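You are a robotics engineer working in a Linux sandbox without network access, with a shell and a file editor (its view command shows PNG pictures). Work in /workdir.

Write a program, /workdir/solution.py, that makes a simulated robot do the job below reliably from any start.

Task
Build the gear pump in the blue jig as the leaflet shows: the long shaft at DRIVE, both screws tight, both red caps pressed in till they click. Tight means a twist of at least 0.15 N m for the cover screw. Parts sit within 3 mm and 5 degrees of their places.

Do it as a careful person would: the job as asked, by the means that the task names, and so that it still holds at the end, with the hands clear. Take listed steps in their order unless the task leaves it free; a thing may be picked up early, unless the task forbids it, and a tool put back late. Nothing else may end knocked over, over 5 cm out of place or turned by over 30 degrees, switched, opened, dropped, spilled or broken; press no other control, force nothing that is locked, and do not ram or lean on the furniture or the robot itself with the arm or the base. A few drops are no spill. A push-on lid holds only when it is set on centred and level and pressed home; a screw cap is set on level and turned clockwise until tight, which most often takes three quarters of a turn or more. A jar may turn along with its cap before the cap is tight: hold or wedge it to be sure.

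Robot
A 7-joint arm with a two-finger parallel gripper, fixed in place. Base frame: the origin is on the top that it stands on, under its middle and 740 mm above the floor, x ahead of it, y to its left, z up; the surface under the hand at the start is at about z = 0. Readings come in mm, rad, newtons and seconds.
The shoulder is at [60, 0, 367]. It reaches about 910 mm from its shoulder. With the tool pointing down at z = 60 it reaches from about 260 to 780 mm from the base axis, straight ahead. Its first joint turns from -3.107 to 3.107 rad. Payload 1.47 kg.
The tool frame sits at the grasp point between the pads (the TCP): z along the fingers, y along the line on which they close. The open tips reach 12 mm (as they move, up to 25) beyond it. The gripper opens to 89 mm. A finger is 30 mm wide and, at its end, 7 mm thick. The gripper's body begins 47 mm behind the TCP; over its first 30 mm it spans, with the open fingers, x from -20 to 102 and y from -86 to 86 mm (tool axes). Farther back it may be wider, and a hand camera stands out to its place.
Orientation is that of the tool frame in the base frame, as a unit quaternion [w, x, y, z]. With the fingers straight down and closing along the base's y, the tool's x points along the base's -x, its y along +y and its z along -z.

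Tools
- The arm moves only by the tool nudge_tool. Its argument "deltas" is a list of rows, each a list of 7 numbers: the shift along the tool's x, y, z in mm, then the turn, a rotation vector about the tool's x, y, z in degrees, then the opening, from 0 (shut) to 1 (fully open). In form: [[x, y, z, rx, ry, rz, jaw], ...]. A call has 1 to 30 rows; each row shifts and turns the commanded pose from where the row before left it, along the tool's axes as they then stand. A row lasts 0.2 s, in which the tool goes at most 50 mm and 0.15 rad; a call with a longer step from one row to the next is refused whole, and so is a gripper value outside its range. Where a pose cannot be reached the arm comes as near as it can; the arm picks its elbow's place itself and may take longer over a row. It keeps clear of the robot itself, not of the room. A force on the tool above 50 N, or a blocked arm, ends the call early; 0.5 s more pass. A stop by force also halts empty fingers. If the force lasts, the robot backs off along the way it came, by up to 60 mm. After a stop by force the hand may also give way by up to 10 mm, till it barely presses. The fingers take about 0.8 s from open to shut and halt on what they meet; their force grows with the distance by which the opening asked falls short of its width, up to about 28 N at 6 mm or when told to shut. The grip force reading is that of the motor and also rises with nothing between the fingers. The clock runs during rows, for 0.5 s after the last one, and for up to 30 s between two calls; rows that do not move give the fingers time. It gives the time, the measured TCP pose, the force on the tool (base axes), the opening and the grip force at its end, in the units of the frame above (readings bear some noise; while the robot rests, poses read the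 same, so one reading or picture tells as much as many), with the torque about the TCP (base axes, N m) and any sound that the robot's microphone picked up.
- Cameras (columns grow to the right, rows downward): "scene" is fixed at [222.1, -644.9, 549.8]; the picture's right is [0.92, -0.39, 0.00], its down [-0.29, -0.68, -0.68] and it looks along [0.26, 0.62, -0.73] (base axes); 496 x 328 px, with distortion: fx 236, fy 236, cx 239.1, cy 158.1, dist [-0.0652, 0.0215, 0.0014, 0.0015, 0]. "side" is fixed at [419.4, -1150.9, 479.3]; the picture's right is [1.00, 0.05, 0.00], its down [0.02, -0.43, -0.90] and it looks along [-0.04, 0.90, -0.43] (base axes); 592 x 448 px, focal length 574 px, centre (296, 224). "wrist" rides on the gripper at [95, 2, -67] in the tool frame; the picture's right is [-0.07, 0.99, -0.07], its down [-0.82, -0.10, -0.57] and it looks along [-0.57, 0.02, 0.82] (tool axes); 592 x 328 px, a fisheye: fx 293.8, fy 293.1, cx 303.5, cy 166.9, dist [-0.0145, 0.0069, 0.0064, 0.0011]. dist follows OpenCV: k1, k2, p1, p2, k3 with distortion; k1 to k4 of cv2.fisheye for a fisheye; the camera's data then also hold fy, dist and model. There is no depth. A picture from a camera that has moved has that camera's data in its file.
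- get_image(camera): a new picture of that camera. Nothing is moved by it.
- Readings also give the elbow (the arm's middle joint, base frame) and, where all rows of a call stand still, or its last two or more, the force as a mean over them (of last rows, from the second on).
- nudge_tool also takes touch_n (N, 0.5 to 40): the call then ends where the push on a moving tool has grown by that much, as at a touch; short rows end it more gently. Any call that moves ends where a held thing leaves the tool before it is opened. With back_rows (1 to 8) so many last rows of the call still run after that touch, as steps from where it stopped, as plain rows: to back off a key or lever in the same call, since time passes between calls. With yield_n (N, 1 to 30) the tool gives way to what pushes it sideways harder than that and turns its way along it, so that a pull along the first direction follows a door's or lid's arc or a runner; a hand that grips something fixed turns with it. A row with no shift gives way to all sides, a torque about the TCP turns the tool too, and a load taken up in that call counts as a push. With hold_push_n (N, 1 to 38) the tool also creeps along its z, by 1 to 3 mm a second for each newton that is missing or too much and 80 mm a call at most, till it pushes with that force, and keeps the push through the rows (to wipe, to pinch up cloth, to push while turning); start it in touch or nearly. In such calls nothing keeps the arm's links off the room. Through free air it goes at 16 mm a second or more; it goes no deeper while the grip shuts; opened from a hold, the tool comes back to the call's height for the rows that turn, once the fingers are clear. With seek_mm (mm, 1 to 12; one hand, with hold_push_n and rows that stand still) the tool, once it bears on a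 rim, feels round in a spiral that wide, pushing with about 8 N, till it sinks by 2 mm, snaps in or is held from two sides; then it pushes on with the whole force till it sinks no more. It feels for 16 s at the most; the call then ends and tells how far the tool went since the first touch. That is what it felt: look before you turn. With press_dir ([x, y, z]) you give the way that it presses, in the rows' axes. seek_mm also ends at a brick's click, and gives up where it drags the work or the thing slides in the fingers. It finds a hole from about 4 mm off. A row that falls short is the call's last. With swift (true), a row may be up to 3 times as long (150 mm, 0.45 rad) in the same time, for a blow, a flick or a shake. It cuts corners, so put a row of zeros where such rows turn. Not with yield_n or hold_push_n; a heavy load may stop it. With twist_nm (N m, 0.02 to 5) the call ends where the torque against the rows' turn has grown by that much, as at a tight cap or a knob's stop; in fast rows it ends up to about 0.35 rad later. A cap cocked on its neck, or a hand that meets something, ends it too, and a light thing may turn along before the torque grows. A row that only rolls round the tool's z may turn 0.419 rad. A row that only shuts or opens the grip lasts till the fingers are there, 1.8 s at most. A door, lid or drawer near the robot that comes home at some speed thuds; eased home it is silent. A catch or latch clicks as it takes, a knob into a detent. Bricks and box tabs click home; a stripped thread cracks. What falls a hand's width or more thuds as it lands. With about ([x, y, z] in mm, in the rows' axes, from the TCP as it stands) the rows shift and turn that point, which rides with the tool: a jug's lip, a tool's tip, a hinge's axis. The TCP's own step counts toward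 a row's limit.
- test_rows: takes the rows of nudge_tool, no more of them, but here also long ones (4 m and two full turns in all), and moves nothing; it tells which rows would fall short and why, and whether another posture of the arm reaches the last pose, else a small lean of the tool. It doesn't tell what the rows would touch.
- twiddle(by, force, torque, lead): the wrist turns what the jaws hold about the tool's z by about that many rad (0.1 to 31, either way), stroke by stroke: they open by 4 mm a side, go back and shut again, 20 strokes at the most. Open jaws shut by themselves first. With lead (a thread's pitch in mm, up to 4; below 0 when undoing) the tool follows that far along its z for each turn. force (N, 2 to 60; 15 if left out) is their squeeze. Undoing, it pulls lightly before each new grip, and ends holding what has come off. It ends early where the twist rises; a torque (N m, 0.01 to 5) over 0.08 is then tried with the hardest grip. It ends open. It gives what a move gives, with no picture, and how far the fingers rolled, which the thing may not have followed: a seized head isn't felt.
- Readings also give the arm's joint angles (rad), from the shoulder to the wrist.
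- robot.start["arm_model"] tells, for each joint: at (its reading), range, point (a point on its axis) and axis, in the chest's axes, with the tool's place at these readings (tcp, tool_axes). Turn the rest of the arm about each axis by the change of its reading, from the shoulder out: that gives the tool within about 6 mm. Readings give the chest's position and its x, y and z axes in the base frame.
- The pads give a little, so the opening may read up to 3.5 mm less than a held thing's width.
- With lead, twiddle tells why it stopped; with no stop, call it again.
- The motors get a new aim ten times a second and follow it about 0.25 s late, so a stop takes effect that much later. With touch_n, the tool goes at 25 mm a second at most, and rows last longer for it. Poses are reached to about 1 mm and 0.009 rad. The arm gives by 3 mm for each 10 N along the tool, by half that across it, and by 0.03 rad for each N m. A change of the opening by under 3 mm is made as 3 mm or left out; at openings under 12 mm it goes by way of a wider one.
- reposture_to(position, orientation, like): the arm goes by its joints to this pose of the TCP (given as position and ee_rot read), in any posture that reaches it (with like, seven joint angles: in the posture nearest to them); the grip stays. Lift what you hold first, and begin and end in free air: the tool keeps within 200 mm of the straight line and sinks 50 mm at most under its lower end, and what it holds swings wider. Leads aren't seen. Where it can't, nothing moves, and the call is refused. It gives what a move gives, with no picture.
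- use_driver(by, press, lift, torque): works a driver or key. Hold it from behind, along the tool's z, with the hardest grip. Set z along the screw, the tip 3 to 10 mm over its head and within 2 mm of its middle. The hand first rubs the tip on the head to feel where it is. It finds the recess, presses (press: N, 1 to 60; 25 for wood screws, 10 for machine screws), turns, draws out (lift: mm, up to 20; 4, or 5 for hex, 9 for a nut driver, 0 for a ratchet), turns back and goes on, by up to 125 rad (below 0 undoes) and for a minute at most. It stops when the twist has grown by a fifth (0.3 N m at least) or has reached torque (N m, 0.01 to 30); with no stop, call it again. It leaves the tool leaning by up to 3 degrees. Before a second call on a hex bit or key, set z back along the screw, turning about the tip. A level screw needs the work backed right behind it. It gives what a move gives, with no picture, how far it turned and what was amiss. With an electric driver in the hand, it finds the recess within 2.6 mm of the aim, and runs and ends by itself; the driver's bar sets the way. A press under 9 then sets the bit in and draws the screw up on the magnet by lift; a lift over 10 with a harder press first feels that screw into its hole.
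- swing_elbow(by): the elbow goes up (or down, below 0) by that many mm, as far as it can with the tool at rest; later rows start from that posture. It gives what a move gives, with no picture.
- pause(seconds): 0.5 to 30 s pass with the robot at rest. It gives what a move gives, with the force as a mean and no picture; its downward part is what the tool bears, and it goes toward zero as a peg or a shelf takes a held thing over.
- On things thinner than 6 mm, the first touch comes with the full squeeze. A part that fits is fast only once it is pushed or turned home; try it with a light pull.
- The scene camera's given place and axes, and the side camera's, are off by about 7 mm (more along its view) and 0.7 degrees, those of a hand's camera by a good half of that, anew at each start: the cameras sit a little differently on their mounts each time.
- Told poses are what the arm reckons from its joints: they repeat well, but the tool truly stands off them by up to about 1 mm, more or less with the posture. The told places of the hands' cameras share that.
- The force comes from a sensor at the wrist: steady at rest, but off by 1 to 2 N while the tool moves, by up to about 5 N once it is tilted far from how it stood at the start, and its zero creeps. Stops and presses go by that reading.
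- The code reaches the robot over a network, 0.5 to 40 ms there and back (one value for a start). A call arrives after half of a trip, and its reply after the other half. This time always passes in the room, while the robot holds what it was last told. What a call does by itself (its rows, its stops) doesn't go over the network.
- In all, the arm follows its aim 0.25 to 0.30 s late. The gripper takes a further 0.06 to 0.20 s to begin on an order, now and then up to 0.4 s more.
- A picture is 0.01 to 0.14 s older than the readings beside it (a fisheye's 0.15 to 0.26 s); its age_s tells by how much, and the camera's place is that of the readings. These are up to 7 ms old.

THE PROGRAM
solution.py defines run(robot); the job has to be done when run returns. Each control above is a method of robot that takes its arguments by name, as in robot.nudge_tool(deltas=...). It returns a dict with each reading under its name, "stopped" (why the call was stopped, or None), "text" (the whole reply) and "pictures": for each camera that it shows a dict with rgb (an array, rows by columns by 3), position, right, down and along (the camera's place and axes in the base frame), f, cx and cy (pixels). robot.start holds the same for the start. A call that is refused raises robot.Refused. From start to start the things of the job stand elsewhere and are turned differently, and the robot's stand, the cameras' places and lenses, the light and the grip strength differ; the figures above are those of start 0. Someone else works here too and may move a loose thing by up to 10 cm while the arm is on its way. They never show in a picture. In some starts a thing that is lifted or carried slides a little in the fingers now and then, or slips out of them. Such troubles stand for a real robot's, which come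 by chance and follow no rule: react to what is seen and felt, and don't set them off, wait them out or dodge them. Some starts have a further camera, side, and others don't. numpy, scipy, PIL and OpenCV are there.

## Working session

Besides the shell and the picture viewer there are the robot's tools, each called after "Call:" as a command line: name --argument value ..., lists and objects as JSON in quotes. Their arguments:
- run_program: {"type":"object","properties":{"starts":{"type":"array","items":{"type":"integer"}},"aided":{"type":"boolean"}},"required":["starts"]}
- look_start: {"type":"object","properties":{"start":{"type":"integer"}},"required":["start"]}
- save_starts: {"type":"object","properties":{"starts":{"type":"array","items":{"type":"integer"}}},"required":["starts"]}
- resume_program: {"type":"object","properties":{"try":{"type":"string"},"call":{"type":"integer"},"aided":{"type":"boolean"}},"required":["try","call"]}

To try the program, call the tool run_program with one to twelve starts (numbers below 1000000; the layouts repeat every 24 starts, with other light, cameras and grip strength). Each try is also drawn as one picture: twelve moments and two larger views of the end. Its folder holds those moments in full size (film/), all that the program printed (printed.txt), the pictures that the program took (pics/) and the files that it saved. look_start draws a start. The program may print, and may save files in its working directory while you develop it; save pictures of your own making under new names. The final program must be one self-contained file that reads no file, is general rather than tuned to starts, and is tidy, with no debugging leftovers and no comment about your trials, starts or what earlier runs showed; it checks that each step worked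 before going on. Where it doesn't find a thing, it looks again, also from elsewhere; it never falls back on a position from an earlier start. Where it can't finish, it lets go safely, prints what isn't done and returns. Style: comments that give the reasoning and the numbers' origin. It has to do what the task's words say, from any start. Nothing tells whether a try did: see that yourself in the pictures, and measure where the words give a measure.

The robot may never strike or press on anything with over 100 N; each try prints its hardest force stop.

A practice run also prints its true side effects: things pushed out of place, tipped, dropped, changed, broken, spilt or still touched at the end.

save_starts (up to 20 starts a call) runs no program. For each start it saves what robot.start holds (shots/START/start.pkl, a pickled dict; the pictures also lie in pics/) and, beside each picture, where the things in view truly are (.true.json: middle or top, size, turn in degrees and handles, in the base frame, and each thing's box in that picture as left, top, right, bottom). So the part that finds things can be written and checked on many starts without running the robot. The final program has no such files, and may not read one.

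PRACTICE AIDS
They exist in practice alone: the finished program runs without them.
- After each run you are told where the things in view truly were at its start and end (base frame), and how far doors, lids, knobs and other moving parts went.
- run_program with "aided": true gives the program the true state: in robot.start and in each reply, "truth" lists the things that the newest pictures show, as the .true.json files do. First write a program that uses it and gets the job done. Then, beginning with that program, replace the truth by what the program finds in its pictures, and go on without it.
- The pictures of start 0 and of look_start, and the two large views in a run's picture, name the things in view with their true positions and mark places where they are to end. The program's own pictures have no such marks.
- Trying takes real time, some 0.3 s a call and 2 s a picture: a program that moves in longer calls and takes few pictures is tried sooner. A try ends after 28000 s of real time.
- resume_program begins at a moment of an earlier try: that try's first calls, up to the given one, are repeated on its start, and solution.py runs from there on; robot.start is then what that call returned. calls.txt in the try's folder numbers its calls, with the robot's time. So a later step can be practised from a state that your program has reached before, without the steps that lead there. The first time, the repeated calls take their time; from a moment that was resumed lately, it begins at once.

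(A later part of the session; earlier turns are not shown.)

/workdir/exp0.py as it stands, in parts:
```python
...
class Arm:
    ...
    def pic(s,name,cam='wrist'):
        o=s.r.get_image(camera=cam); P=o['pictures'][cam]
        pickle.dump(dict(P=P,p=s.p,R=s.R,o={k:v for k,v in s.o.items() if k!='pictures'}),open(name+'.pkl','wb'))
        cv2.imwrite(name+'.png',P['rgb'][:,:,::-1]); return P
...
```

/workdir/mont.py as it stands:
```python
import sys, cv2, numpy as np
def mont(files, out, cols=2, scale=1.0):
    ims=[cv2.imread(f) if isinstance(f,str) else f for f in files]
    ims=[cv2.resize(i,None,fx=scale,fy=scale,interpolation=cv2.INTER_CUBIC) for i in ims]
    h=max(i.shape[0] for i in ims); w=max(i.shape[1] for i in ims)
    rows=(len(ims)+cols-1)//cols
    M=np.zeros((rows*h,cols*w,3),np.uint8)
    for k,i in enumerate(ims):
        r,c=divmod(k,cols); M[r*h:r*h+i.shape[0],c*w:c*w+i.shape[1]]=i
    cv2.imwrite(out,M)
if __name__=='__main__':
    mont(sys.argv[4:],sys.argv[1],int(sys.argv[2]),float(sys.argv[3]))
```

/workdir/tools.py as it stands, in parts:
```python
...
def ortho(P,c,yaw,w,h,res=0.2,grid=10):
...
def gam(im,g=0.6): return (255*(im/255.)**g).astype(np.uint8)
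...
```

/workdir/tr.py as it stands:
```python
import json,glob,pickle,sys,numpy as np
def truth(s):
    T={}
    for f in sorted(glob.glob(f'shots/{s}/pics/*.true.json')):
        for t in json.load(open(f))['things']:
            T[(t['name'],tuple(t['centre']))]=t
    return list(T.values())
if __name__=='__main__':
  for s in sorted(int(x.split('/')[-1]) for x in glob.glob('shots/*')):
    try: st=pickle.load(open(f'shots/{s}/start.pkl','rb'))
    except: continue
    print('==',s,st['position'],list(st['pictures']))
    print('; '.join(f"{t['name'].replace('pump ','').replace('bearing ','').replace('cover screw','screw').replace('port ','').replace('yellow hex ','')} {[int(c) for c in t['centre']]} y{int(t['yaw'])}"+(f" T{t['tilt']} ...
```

```bash
cd /workdir/runs/017_start0; cat printed.txt | tr '\n' '~' | sed 's/~   / /g' | tr '~' '\n' | sed 's/J \[[^]]*\]//' | cut -c1-300
```

```text
key grip  F [0.07 0.07 0.8 ] T [0.06, 0.0, -0.02] w 18.0 28.1 t 581.4 
[-16.05   1.05 118.22] [-0.15  0.01  0.99]
lifted    F [-0.06 -0.36 -0.4 ] T [0.04, -0.04, -0.02] w 18.0 27.9 t 585.0 
[-0. -0. -1.] tip [ 32.47 -16.59  63.8 ] [-0.02  0.24 -0.06]
key down  F [-0.43  0.13  1.2 ] T [0.01, 0.05, -0.02] w 18.0 27.9 t 590.4 stopped in row 4: TOUCH tip [ 32.5  -16.65  63.8 ] [ 0.09  0.26 -0.05]
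turn      F [-0.5   0.06  4.  ] T [0.03, 0.04, -0.03] w 18.0 28.0 t 591.9  tip [ 33.74 -15.77  63.82] [-0.04 -0.4  -9.75]
turn      F [0.07 0.07 4.  ] T [0.09, 0.0, -0.02] w 18.0 27.8 t 593.4  tip [ 33.42 -15.76  64.01] [  0.08  -0.04 -19.63]
turn      F [-0.56 -0.15  4.9 ] T [0.04, -0.01, -0.02] w 18.0 27.9 t 594.9  tip [ 33.2  -15.62  64.01] [  0.26  -0.09 -29.77]
turn      F [-0.27 -0.43  3.4 ] T [0.12, 0.18, -0.02] w 18.0 27.5 t 596.5  tip [ 33.22 -15.58  64.  ] [  0.27   0.13 -39.82]
turn      F [-0.42 -0.15  3.6 ] T [0.04, 0.1, -0.03] w 18.0 27.6 t 598.0  tip [ 33.18 -15.1   63.8 ] [  0.41   0.3  -49.94]
turn      F [-1.62 -0.39  5.4 ] T [0.16, 0.12, -0.02] w 18.0 27.7 t 599.5  tip [ 33.29 -15.08  63.7 ] [  0.06   0.23 -59.88]
turn      F [0.2  0.36 3.4 ] T [0.02, 0.06, -0.04] w 18.0 27.5 t 601.0  tip [ 32.86 -15.13  63.91] [  0.18  -0.2  -69.43]
turn      F [-0.37  0.63  4.6 ] T [0.11, 0.08, -0.03] w 18.0 27.2 t 602.5  tip [ 33.05 -15.39  63.9 ] [  0.74   0.08 -79.65]
turn      F [-0.63 -0.09  4.4 ] T [0.06, 0.15, -0.04] w 18.0 27.6 t 604.1  tip [ 33.32 -15.23  63.9 ] [  0.24   0.43 -89.83]
tight     F [-0.99 -0.02  5.2 ] T [0.15, 0.07, -0.02] w 18.0 28.2 t 604.8  tip [ 33.45 -15.14  63.9 ] [  0.44   0.28 -90.71]
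tight     F [-0.79  0.34  4.8 ] T [0.06, 0.09, -0.03] w 18.0 27.6 t 605.5  tip [ 33.55 -14.91  63.9 ] [  0.54   0.11 -91.85]
tight     F [ 0.21 -0.07  4.3 ] T [0.08, 0.06, -0.03] w 18.0 28.3 t 606.2  tip [ 33.17 -14.84  63.7 ] [  0.49   0.04 -92.91]
tight     F [-0.59  0.98  4.4 ] T [0.14, 0.08, -0.04] w 18.0 28.2 t 607.0  tip [ 33.22 -14.93  63.7 ] [  0.68   0.02 -93.79]
tight     F [-0.37  0.63  5.2 ] T [0.11, 0.11, -0.03] w 18.0 27.5 t 607.7  tip [ 33.4  -14.8   63.71] [  0.77  -0.16 -94.84]
tight     F [-0.29  0.28  4.7 ] T [0.01, 0.01, -0.03] w 18.0 28.1 t 608.4  tip [ 33.34 -14.88  63.7 ] [  0.52   0.28 -95.86]
tight     F [-0.24  1.06  5.2 ] T [0.19, 0.01, -0.03] w 18.0 28.0 t 609.1  tip [ 33.58 -15.07  63.8 ] [  0.86   0.14 -96.8 ]
tight     F [-0.57  0.13  5.1 ] T [0.13, -0.01, -0.02] w 18.0 27.7 t 609.9  tip [ 33.63 -14.91  63.61] [  0.45  -0.23 -97.79]
ease      F [0.48 0.51 4.  ] T [0.05, 0.07, -0.04] w 18.0 28.3 t 610.6  tip [ 33.4  -15.34  63.6 ] [  0.24  -0.09 -94.87]
out       F [-0.    0.14 -0.5 ] T [0.0, 0.02, -0.03] w 18.0 28.2 t 612.1  tip [ 34.55 -16.34  63.71] [ 0.01 -0.1   0.05]
key down  F [ 0.07 -0.07  0.4 ] T [0.05, 0.04, -0.02] w 18.0 27.9 t 616.7 stopped in row 3: TOUCH tip [ 34.28 -15.71  63.71] [ 0.12 -0.09  0.17]
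turn      F [-0.15  0.42  5.  ] T [0.09, 0.04, -0.03] w 18.0 27.5 t 618.2  tip [ 34.84 -15.3   63.71] [ -0.04  -0.16 -10.1 ]
turn      F [-0.51  0.63  5.4 ] T [0.09, 0.04, -0.03] w 18.0 27.9 t 619.8  tip [ 34.85 -15.18  63.71] [  0.12  -0.04 -20.2 ]
turn      F [-0.15  0.56  4.4 ] T [0.1, 0.01, -0.02] w 18.0 27.8 t 621.3  tip [ 34.77 -15.41  63.7 ] [  0.25   0.15 -30.11]
turn      F [-0.36  0.35  4.2 ] T [0.01, 0.01, -0.03] w 18.0 28.2 t 622.8  tip [ 34.58 -15.53  63.81] [ -0.06  -0.03 -39.85]
turn      F [-0.43  0.41  4.5 ] T [0.06, 0.04, -0.02] w 18.0 28.0 t 624.3  tip [ 34.33 -15.41  63.8 ] [  0.18   0.26 -50.1 ]
turn      F [-0.51  0.63  4.7 ] T [0.05, 0.03, -0.03] w 18.0 27.7 t 625.9  tip [ 34.75 -15.35  63.8 ] [  0.32   0.26 -60.12]
turn      F [-0.    0.14  4.5 ] T [0.05, -0.03, -0.02] w 18.0 28.2 t 627.4  tip [ 34.6  -15.36  63.9 ] [  0.07   0.13 -70.21]
turn      F [-1.65  0.88  5.5 ] T [0.19, 0.11, -0.03] w 18.0 28.1 t 628.9  tip [ 34.44 -15.42  63.9 ] [  0.36   0.27 -79.93]
turn      F [-0.08  0.49  4.3 ] T [0.14, 0.06, -0.02] w 18.0 27.7 t 630.5  tip [ 34.92 -15.34  63.9 ] [  0.32   0.03 -90.3 ]
tight     F [-0.3   0.56  4.4 ] T [0.04, 0.04, -0.03] w 18.0 27.8 t 631.2  tip [ 34.93 -15.55  63.9 ] [  0.25  -0.02 -91.13]
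tight     F [-0.64  0.34  4.8 ] T [0.16, 0.06, -0.02] w 18.0 27.3 t 632.0  tip [ 34.79 -15.67  63.9 ] [  0.31  -0.06 -92.02]
tight     F [-0.3   0.84  4.1 ] T [0.05, 0.03, -0.03] w 18.0 28.2 t 632.7  tip [ 34.64 -15.61  63.9 ] [  0.2    0.39 -93.03]
tight     F [0.34 0.79 4.1 ] T [-0.05, 0.01, -0.04] w 18.0 28.3 t 633.4  tip [ 34.65 -15.4   63.9 ] [  0.4    0.23 -93.98]
tight     F [0.2  0.64 4.6 ] T [0.0, -0.03, -0.03] w 18.0 27.6 t 634.1  tip [ 34.73 -15.51  63.9 ] [  0.51   0.04 -95.35]
tight     F [0.35 0.36 3.7 ] T [0.04, -0.04, -0.02] w 18.0 28.4 t 634.9  tip [ 34.73 -15.58  63.9 ] [  0.57  -0.11 -95.91]
tight     F [0.07 0.21 4.5 ] T [0.12, 0.01, -0.03] w 18.0 27.6 t 635.6  tip [ 34.68 -15.66  63.9 ] [  0.38   0.05 -97.31]
tight     F [-0.02  0.71  4.4 ] T [0.07, 0.03, -0.03] w 18.0 27.6 t 636.3  tip [ 34.55 -15.65  63.9 ] [  0.44   0.01 -98.21]
ease      F [-0.37  0.63  4.7 ] T [0.08, 0.07, -0.03] w 18.0 28.0 t 637.0  tip [ 34.39 -15.77  63.9 ] [  0.49   0.19 -95.12]
out       F [-0.21 -0.08 -0.1 ] T [0.01, -0.03, -0.02] w 18.0 28.1 t 638.6  tip [ 33.43 -18.22  63.8 ] [-0.27  0.44 -0.19]
key down  F [-0.28 -0.29  0.8 ] T [0.11, 0.01, -0.01] w 18.0 27.7 t 643.3 stopped in row 3: TOUCH tip [ 32.87 -18.    62.3 ] [-0.15  0.46 -0.29]
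turn      F [-2.13  0.38  4.5 ] T [0.24, 0.07, -0.02] w 18.0 27.7 t 644.8  tip [ 32.7  -18.03  62.5 ] [-0.01  0.3  -9.75]
turn      F [-2.91  0.57  5.4 ] T [0.32, 0.21, -0.02] w 18.0 28.1 t 646.3  tip [ 32.8  -17.85  62.6 ] [  0.15   0.43 -19.85]
turn      F [-3.21  0.99  6.1 ] T [0.35, 0.27, -0.03] w 18.0 28.5 t 647.9  tip [ 32.5 -17.9  62.7] [  0.36   0.16 -29.99]
turn      F [-2.06  0.59  4.3 ] T [0.25, 0.1, -0.03] w 18.0 28.3 t 649.4  tip [ 32.26 -17.48  62.6 ] [  0.03   0.21 -39.84]
turn      F [-1.31  1.67  0.  ] T [0.19, -0.1, -0.03] w 18.0 27.8 t 650.9  tip [ 32.25 -17.56  59.9 ] [  0.19   0.15 -49.95]
turn      F [-0.15  0.28  0.  ] T [0.16, 0.03, 0.01] w 18.0 28.2 t 652.6 stopped in row 5: the torque grew by the amount asked; the commanded pose is now the measured one tip [ 32.14 -17.64  58.89] [  0.24   0.66 -58.17]
tight     F [0.05 1.06 0.1 ] T [-0.01, 0.1, 0.18] w 18.0 27.4 t 653.3  tip [ 32.28 -17.39  58.9 ] [  0.19   0.64 -59.01]
tight     F [-0.86  0.55  1.1 ] T [0.04, 0.07, 0.25] w 18.0 27.8 t 654.0  tip [ 31.73 -17.44  58.9 ] [  0.12   0.84 -60.04]
tight     F [0.05 0.78 0.4 ] T [0.02, 0.08, 0.28] w 18.0 28.0 t 654.7  tip [ 31.71 -17.32  59.  ] [  0.13   0.33 -61.01]
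tight     F [-0.3   0.56  0.7 ] T [-0.03, -0.02, 0.29] w 18.0 27.8 t 655.5  tip [ 32.04 -17.35  58.8 ] [  0.45   0.44 -62.28]
tight     F [-0.23  0.77  0.3 ] T [-0.04, 0.01, 0.3] w 18.0 28.2 t 656.2  tip [ 31.84 -17.19  58.8 ] [  0.38   0.53 -63.16]
tight     F [-0.15  0.28  0.4 ] T [0.04, 0.0, 0.32] w 18.0 27.5 t 656.9  tip [ 31.85 -17.05  59.  ] [  0.22   0.6  -64.41]
tight     F [-0.01  0.42  0.1 ] T [0.02, 0.0, 0.33] w 18.0 28.4 t 657.6  tip [ 32.04 -17.23  59.  ] [  0.04   0.54 -65.34]
tight     F [0.19 0.78 0.1 ] T [-0.01, 0.02, 0.35] w 18.0 28.1 t 658.4  tip [ 32.12 -17.06  59.  ] [ -0.02   0.51 -66.11]
ease      F [ 0.28  0.29 -0.3 ] T [0.04, 0.05, -0.02] w 18.0 27.5 t 659.3  tip [ 32.05 -16.88  58.9 ] [  0.42   0.52 -63.77]
out       F [-0.    0.14 -0.3 ] T [0.01, 0.02, -0.03] w 18.0 27.9 t 660.8 
key home  F [-0.15  0.42  1.1 ] T [0.03, 0.09, -0.03] w 18.0 27.8 t 668.5 stopped in row 5: TOUCH
[ 0.7  0.5 49.4]
```

```bash
cd /workdir; cat > t1.py <<'E'
from tr import *
import cv2
from mont import mont
np.set_printoptions(precision=0, suppress=True, linewidth=160)
ims=[]
for s in [0,1,2,27]+list(range(4,21))+[22,23]:
    T=truth(s); st=pickle.load(open(f'shots/{s}/start.pkl','rb'))
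    key=[t for t in T if 'key' in t['name']]; dw=[t for t in T if 'dowel' in t['name']]
    if not key: print(s,'nokey'); continue
    k=np.array(key[0]['centre'][:2]); D=sorted([np.array(d['centre'][:2]) for d in dw],key=lambda d:-np.linalg.norm(d-k))
    y=np.radians(key[0]['yaw']); R=np.array([[np.cos(y),-np.sin(y)],[np.sin(y),np.cos(y)]]); o=k-R@[309.5,75]
    f=lambda p:R.T@(np.array(p[:2])-o)
    lf=[t for t in T if 'leaf' in t['name']]
    print(s,key[0]['yaw'],o,'dow',[f(d) for d in D],'leaf',[(f(l['centre']),l['yaw']-key[0]['yaw']) for l in lf],'start',f(st['position']),int(st['position'][2]),[(t['name'][:6],t['tilt'],t['foot_top_z']) for t in T if t['tilt'] and ('gear' in t['name'] or t['tilt'] not in (85,90))])
    im=np.full((400,480,3),255,np.uint8); g=lambda p:(np.array(p)*[.45,-.45]+[260,240]).astype(int)
    def box(c,sz,yaw,col): 
        a=np.radians(yaw); M=np.array([[np.cos(a),-np.sin(a)],[np.sin(a),np.cos(a)]]); cv2.polylines(im,[g(c+(np.array([[1,1],[1,-1],[-1,-1],[-1,1]])*np.array(sz)/2)@M.T)],True,col,1)
    box(np.zeros(2),(150,90),0,(255,0,0))
    for c,sz in (((225,-20),(189,30)),((201,-107),(126,42)),((175,67),(90,30))): box(np.array(c),sz,0,(120,160,200))
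    cv2.circle(im,tuple(map(int,g(f([60,0])))),28,(0,0,0),1)
    for t in T:
        col={'cap':(0,0,255),'ush':(0,140,255),'rew':(0,0,0),'ear':(255,0,255),'ing':(0,160,0)}.get(t['name'][-3:],(100,100,100))
        if t['tilt']: cv2.circle(im,tuple(map(int,g(f(t['centre'])))),int(t['size'][2]*.225),col,1)
        else: box(f(t['centre']),t['size'][:2],t['yaw']-key[0]['yaw'],col)
    cv2.putText(im,str(s),(5,20),0,.7,(0,0,0)); ims.append(im)
mont(ims[:12],'v/a.png',4); mont(ims[12:],'v/b.png',4)
E
python3 t1.py | sed 's/array//g'
```

```text
0 -46.0 [ 339. -329.] dow [([158., -19.]), ([202., -19.])] leaf [(([ 52., 310.]), 6.0)] start [-40. 171.] 308 []
1 0.0 [470.   1.] dow [([158., -19.]), ([202., -19.])] leaf [(([114., 288.]), 3.0)] start [ 22. 208.] 264 [('idler ', 90, [-12.0, 25.0])]
2 nokey
27 178.0 [558. 199.] dow [([159., -20.]), ([203., -20.])] leaf [(([-26., 316.]), -2.0)] start [90. -1.] 315 []
4 -49.0 [ 352. -335.] dow [([160., -21.]), ([204., -21.])] leaf [] start [  19. -158.] 255 [('drive ', 103, [-21.0, 33.0])]
5 nokey
6 -44.0 [ 353. -299.] dow [([159., -21.]), ([202., -20.])] leaf [(([-65., 293.]), 1.0)] start [-72.  62.] 330 [('idler ', 90, [-12.0, 25.0])]
7 nokey
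8 nokey
9 nokey
10 -50.0 [ 336. -293.] dow [([159., -21.]), ([203., -21.])] leaf [(([ 42., 319.]), 5.0)] start [-28.  84.] 331 []
11 -44.0 [ 315. -337.] dow [([159., -20.]), ([202., -20.])] leaf [(([  4., 309.]), 2.0)] start [-38. 100.] 285 []
12 nokey
13 -45.0 [ 332. -236.] dow [([160., -21.]), ([203., -21.])] leaf [(([116., 313.]), -5.0)] start [42. 65.] 325 [('drive ', 103, [-21.0, 34.0]), ('idler ', 125, [-14.0, 34.0])]
14 nokey
15 -42.0 [ 315. -320.] dow [([159., -20.]), ([203., -20.])] leaf [(([ 27., 328.]), -13.0)] start [ 36. 209.] 277 []
16 -40.0 [ 360. -287.] dow [([158., -20.]), ([203., -20.])] leaf [] start [  22. -150.] 305 [('drive ', 107, [-18.0, 30.0])]
17 nokey
18 -48.0 [ 348. -265.] dow [([157., -19.]), ([201., -20.])] leaf [(([ 77., 328.]), 7.0)] start [-38. 158.] 330 [('idler ', 90, [-11.0, 27.0])]
19 nokey
20 nokey
22 nokey
23 -43.0 [ 362. -261.] dow [([159., -22.]), ([204., -21.])] leaf [(([ -6., 289.]), -6.0)] start [-85.   4.] 251 []Traceback (most recent call last):
  File "/workdir/t1.py", line 26, in <module>
    mont(ims[:12],'v/a.png',4); mont(ims[12:],'v/b.png',4)
                                ~~~~^^^^^^^^^^^^^^^^^^^^^^
  File "/workdir/mont.py", line 5, in mont
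    h=max(i.shape[0] for i in ims); w=max(i.shape[1] for i in ims)
ValueError: max() iterable argument is empty
```

View /workdir/v/a.png

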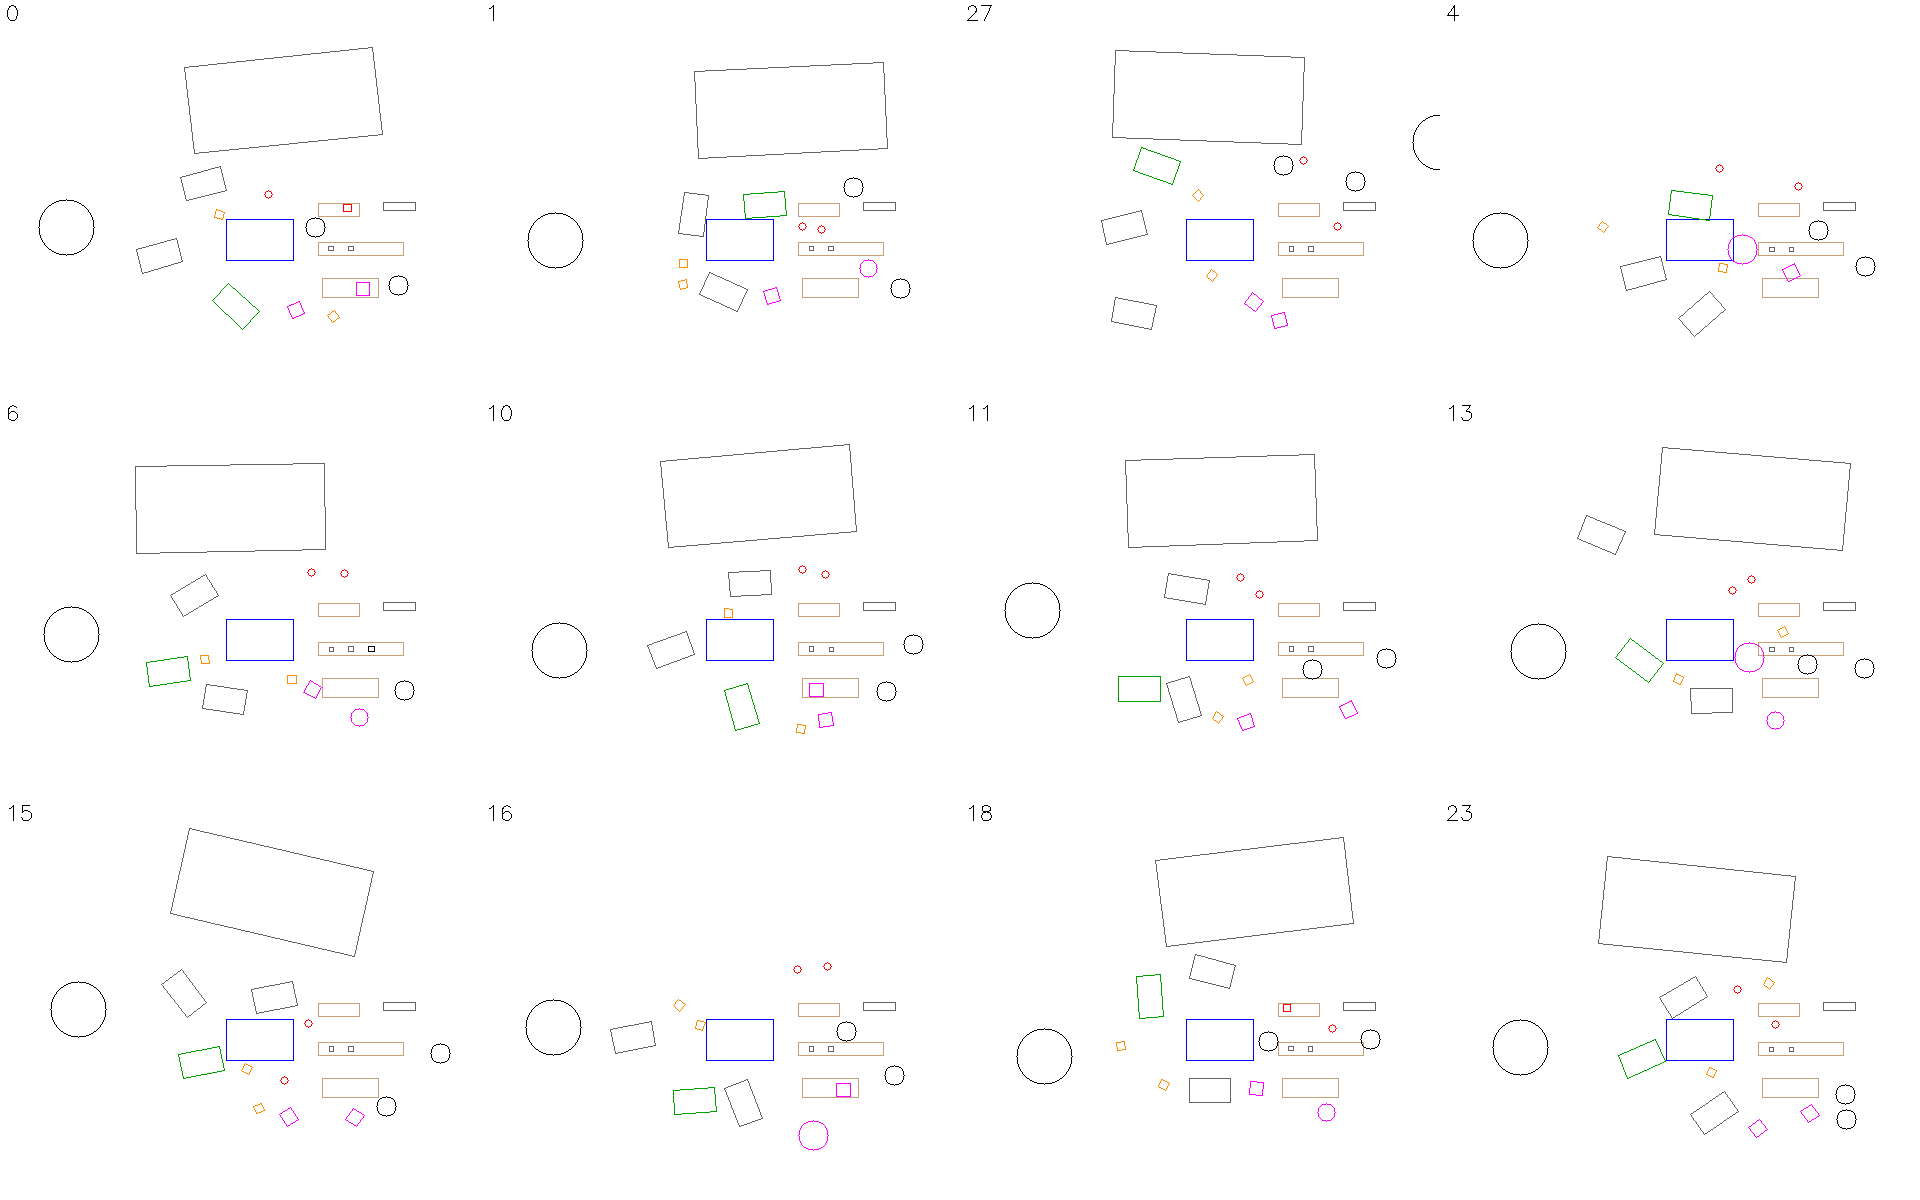

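View /workdir/v/b.png

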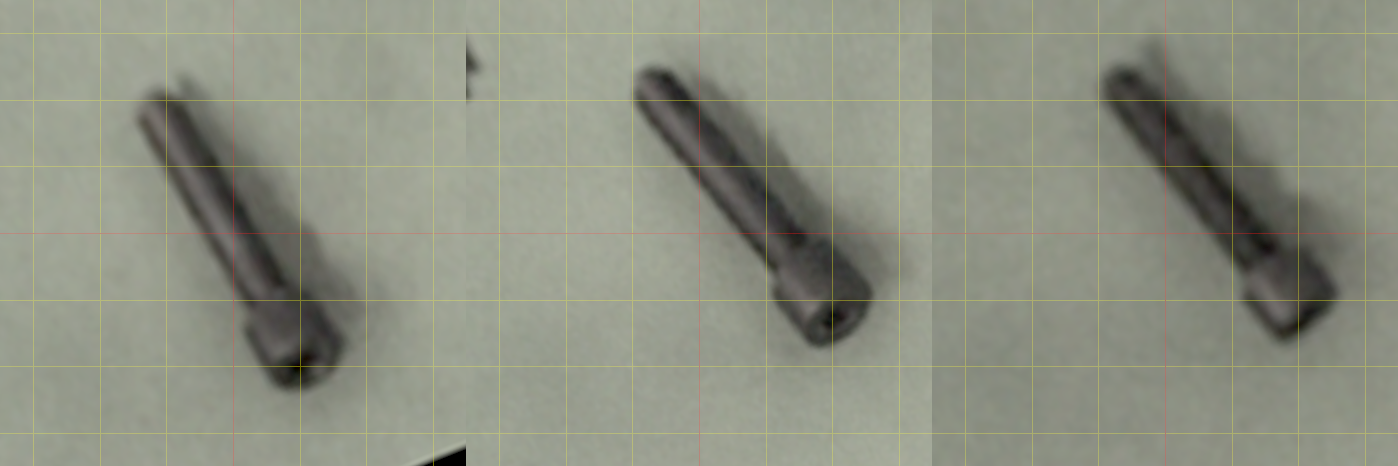

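```bash
cd /workdir; cat ba0.py; cat > t1.py <<'E'
from tools import *
from mont import mont
ims=[]
for s in [0,1,27,6,13,16]:
    st=pickle.load(open(f'shots/{s}/start.pkl','rb'))
    for c in ('scene','side'):
        if c in st['pictures']:
            im=gam(ortho(st['pictures'][c],[0,0,100],0,500,500,1,grid=50)); cv2.putText(im,f'{s} {c}',(5,20),0,.7,(255,255,255)); ims.append(im)
mont(ims[:8],'v/a.png',4)
E
python3 t1.py
```

```text
from tools import *
from mont import mont
from scipy.optimize import least_squares
from scipy.ndimage import map_coordinates
import sys
run=int(sys.argv[1]); V=[L(run,f'cal{k}') for k in range(10)]
def corr(P,m):
    Q=dict(P); A=np.array([P['right'],P['down'],P['along']])
    Q['position']=P['position']+m[:3]@A; A=Rot.from_rotvec(np.radians(m[3:6])).as_matrix()@A
    Q['right'],Q['down'],Q['along']=A; return Q
def circ(c,r,n,z):
    a=np.arange(n)*2*np.pi/n; o=np.c_[np.cos(a),np.sin(a),0*a]; return np.array([c[0],c[1],z])+r*o, np.c_[-o[:,1],o[:,0],0*a]
def seg(a,b,n):
    a=np.array(a,float);b=np.array(b,float); t=(np.arange(n)+.5)/n
    return a+t[:,None]*(b-a), np.tile((b-a)/np.linalg.norm(b-a),(n,1))
def jig(s):
    L_,W,sx,sy,sr,tx,ty,tw,th=s
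    E=[circ((i*sx,j*sy),sr,16,0) for i in(-1,1) for j in(-1,1)]
    c=[(L_,-W),(L_,W),(-L_,W),(-L_,-W)]
    for k in range(4):
        a=np.array([*c[k],0]);b=np.array([*c[(k+1)%4],0]); u=(b-a)/np.linalg.norm(b-a)
        E.append(seg(a+4*u,b-4*u,20))
    t=[(tx-tw,ty,0),(tx+tw,ty,0),(tx,ty+th,0)]
    for k in range(3): E.append(seg(t[k],t[(k+1)%3],5))
    return np.vstack([e[0] for e in E]),np.vstack([e[1] for e in E])
def seek(P,px,n,reach):
    im=cv2.GaussianBlur(P['rgb'].astype(np.float32),(0,0),.6)
    s=np.arange(-reach-1,reach+1.01,.25); t=np.c_[-n[:,1],n[:,0]]
    pr=0
    for k in(-.7,0,.7):
        q=(px[:,None]+s[None,:,None]*n[:,None]+k*t[:,None]).astype(np.float32)
        pr=pr+cv2.remap(im,q[...,0],q[...,1],cv2.INTER_CUBIC)/3
    g=np.linalg.norm(pr[:,4:]-pr[:,:-4],axis=2); s=s[2:-2]
    k=(g*np.exp(-.5*(s/reach)**2))[:,1:-1].argmax(1)+1; i=np.arange(len(k))
    for _ in range(3): k=np.clip(k+(g[i,k+1]>g[i,k])*1-(g[i,k-1]>g[i,k])*1,1,len(s)-2)
    a,b,c=g[i,k-1],g[i,k],g[i,k+1]
    off=s[k]+.25*np.clip(.5*(a-c)/(a-2*b+c-1e-6),-1,1)
    return off,np.clip(b/8,0,1)
def world(x,k=None):
    p,t=jig(x[10:19]); R=Rot.from_euler('z',x[3],degrees=True).as_matrix(); return p@R.T+x[:3],t@R.T
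x=np.r_[335.5,-327.5,10,-46,np.zeros(6),75,45,66,36,4,-12.5,-37,5,7.5]
x0=x.copy()
for it,reach in enumerate((9,6,4,3,2,2,1.5,1.5)):
    F=[]
    for d in V:
        Q=corr(d['P'],x[4:10]); p,t=world(x); px=proj(Q,p); tt=proj(Q,p+.1*t)-px; tt/=np.linalg.norm(tt,axis=1)[:,None]; n=np.c_[tt[:,1],-tt[:,0]]
        off,w=seek(Q,px,n,reach)
        out=np.c_[t[:,1],-t[:,0],0*t[:,0]]; near=np.einsum('ij,ij->i',out,Q['position']-p)>0; near[:64]=0; near[144:]=0
        F.append((px+off[:,None]*n,n,w*~near))
    def res(x):
        p,t=world(x); r=[((proj(corr(d['P'],x[4:10]),p)-f[0])*f[1]).sum(1)*f[2] for d,f in zip(V,F)]
        return np.r_[np.concatenate(r),(x-x0)[10:]*(30 if it<4 else .01)]
    S=least_squares(res,x,loss='cauchy',f_scale=max(.4,reach/4)); x=S.x
    print(reach,x,np.median(np.abs(S.fun[S.fun!=0])))
# per-view residual pose
for d,f in zip(V,F):
    def r1(y):
        z=x.copy(); z[:4]+=y; return ((proj(corr(d['P'],x[4:10]),world(z)[0])-f[0])*f[1]).sum(1)*f[2]
    S=least_squares(r1,np.zeros(4),loss='cauchy',f_scale=.4); S2=least_squares(lambda y:r1(np.r_[y[0],y[1],0,y[2]]),np.zeros(3),loss='cauchy',f_scale=.4); print(S.x,S2.x,np.median(np.abs(S.fun[S.fun!=0])).round(2))
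np.save('mount0.npy',x)
```

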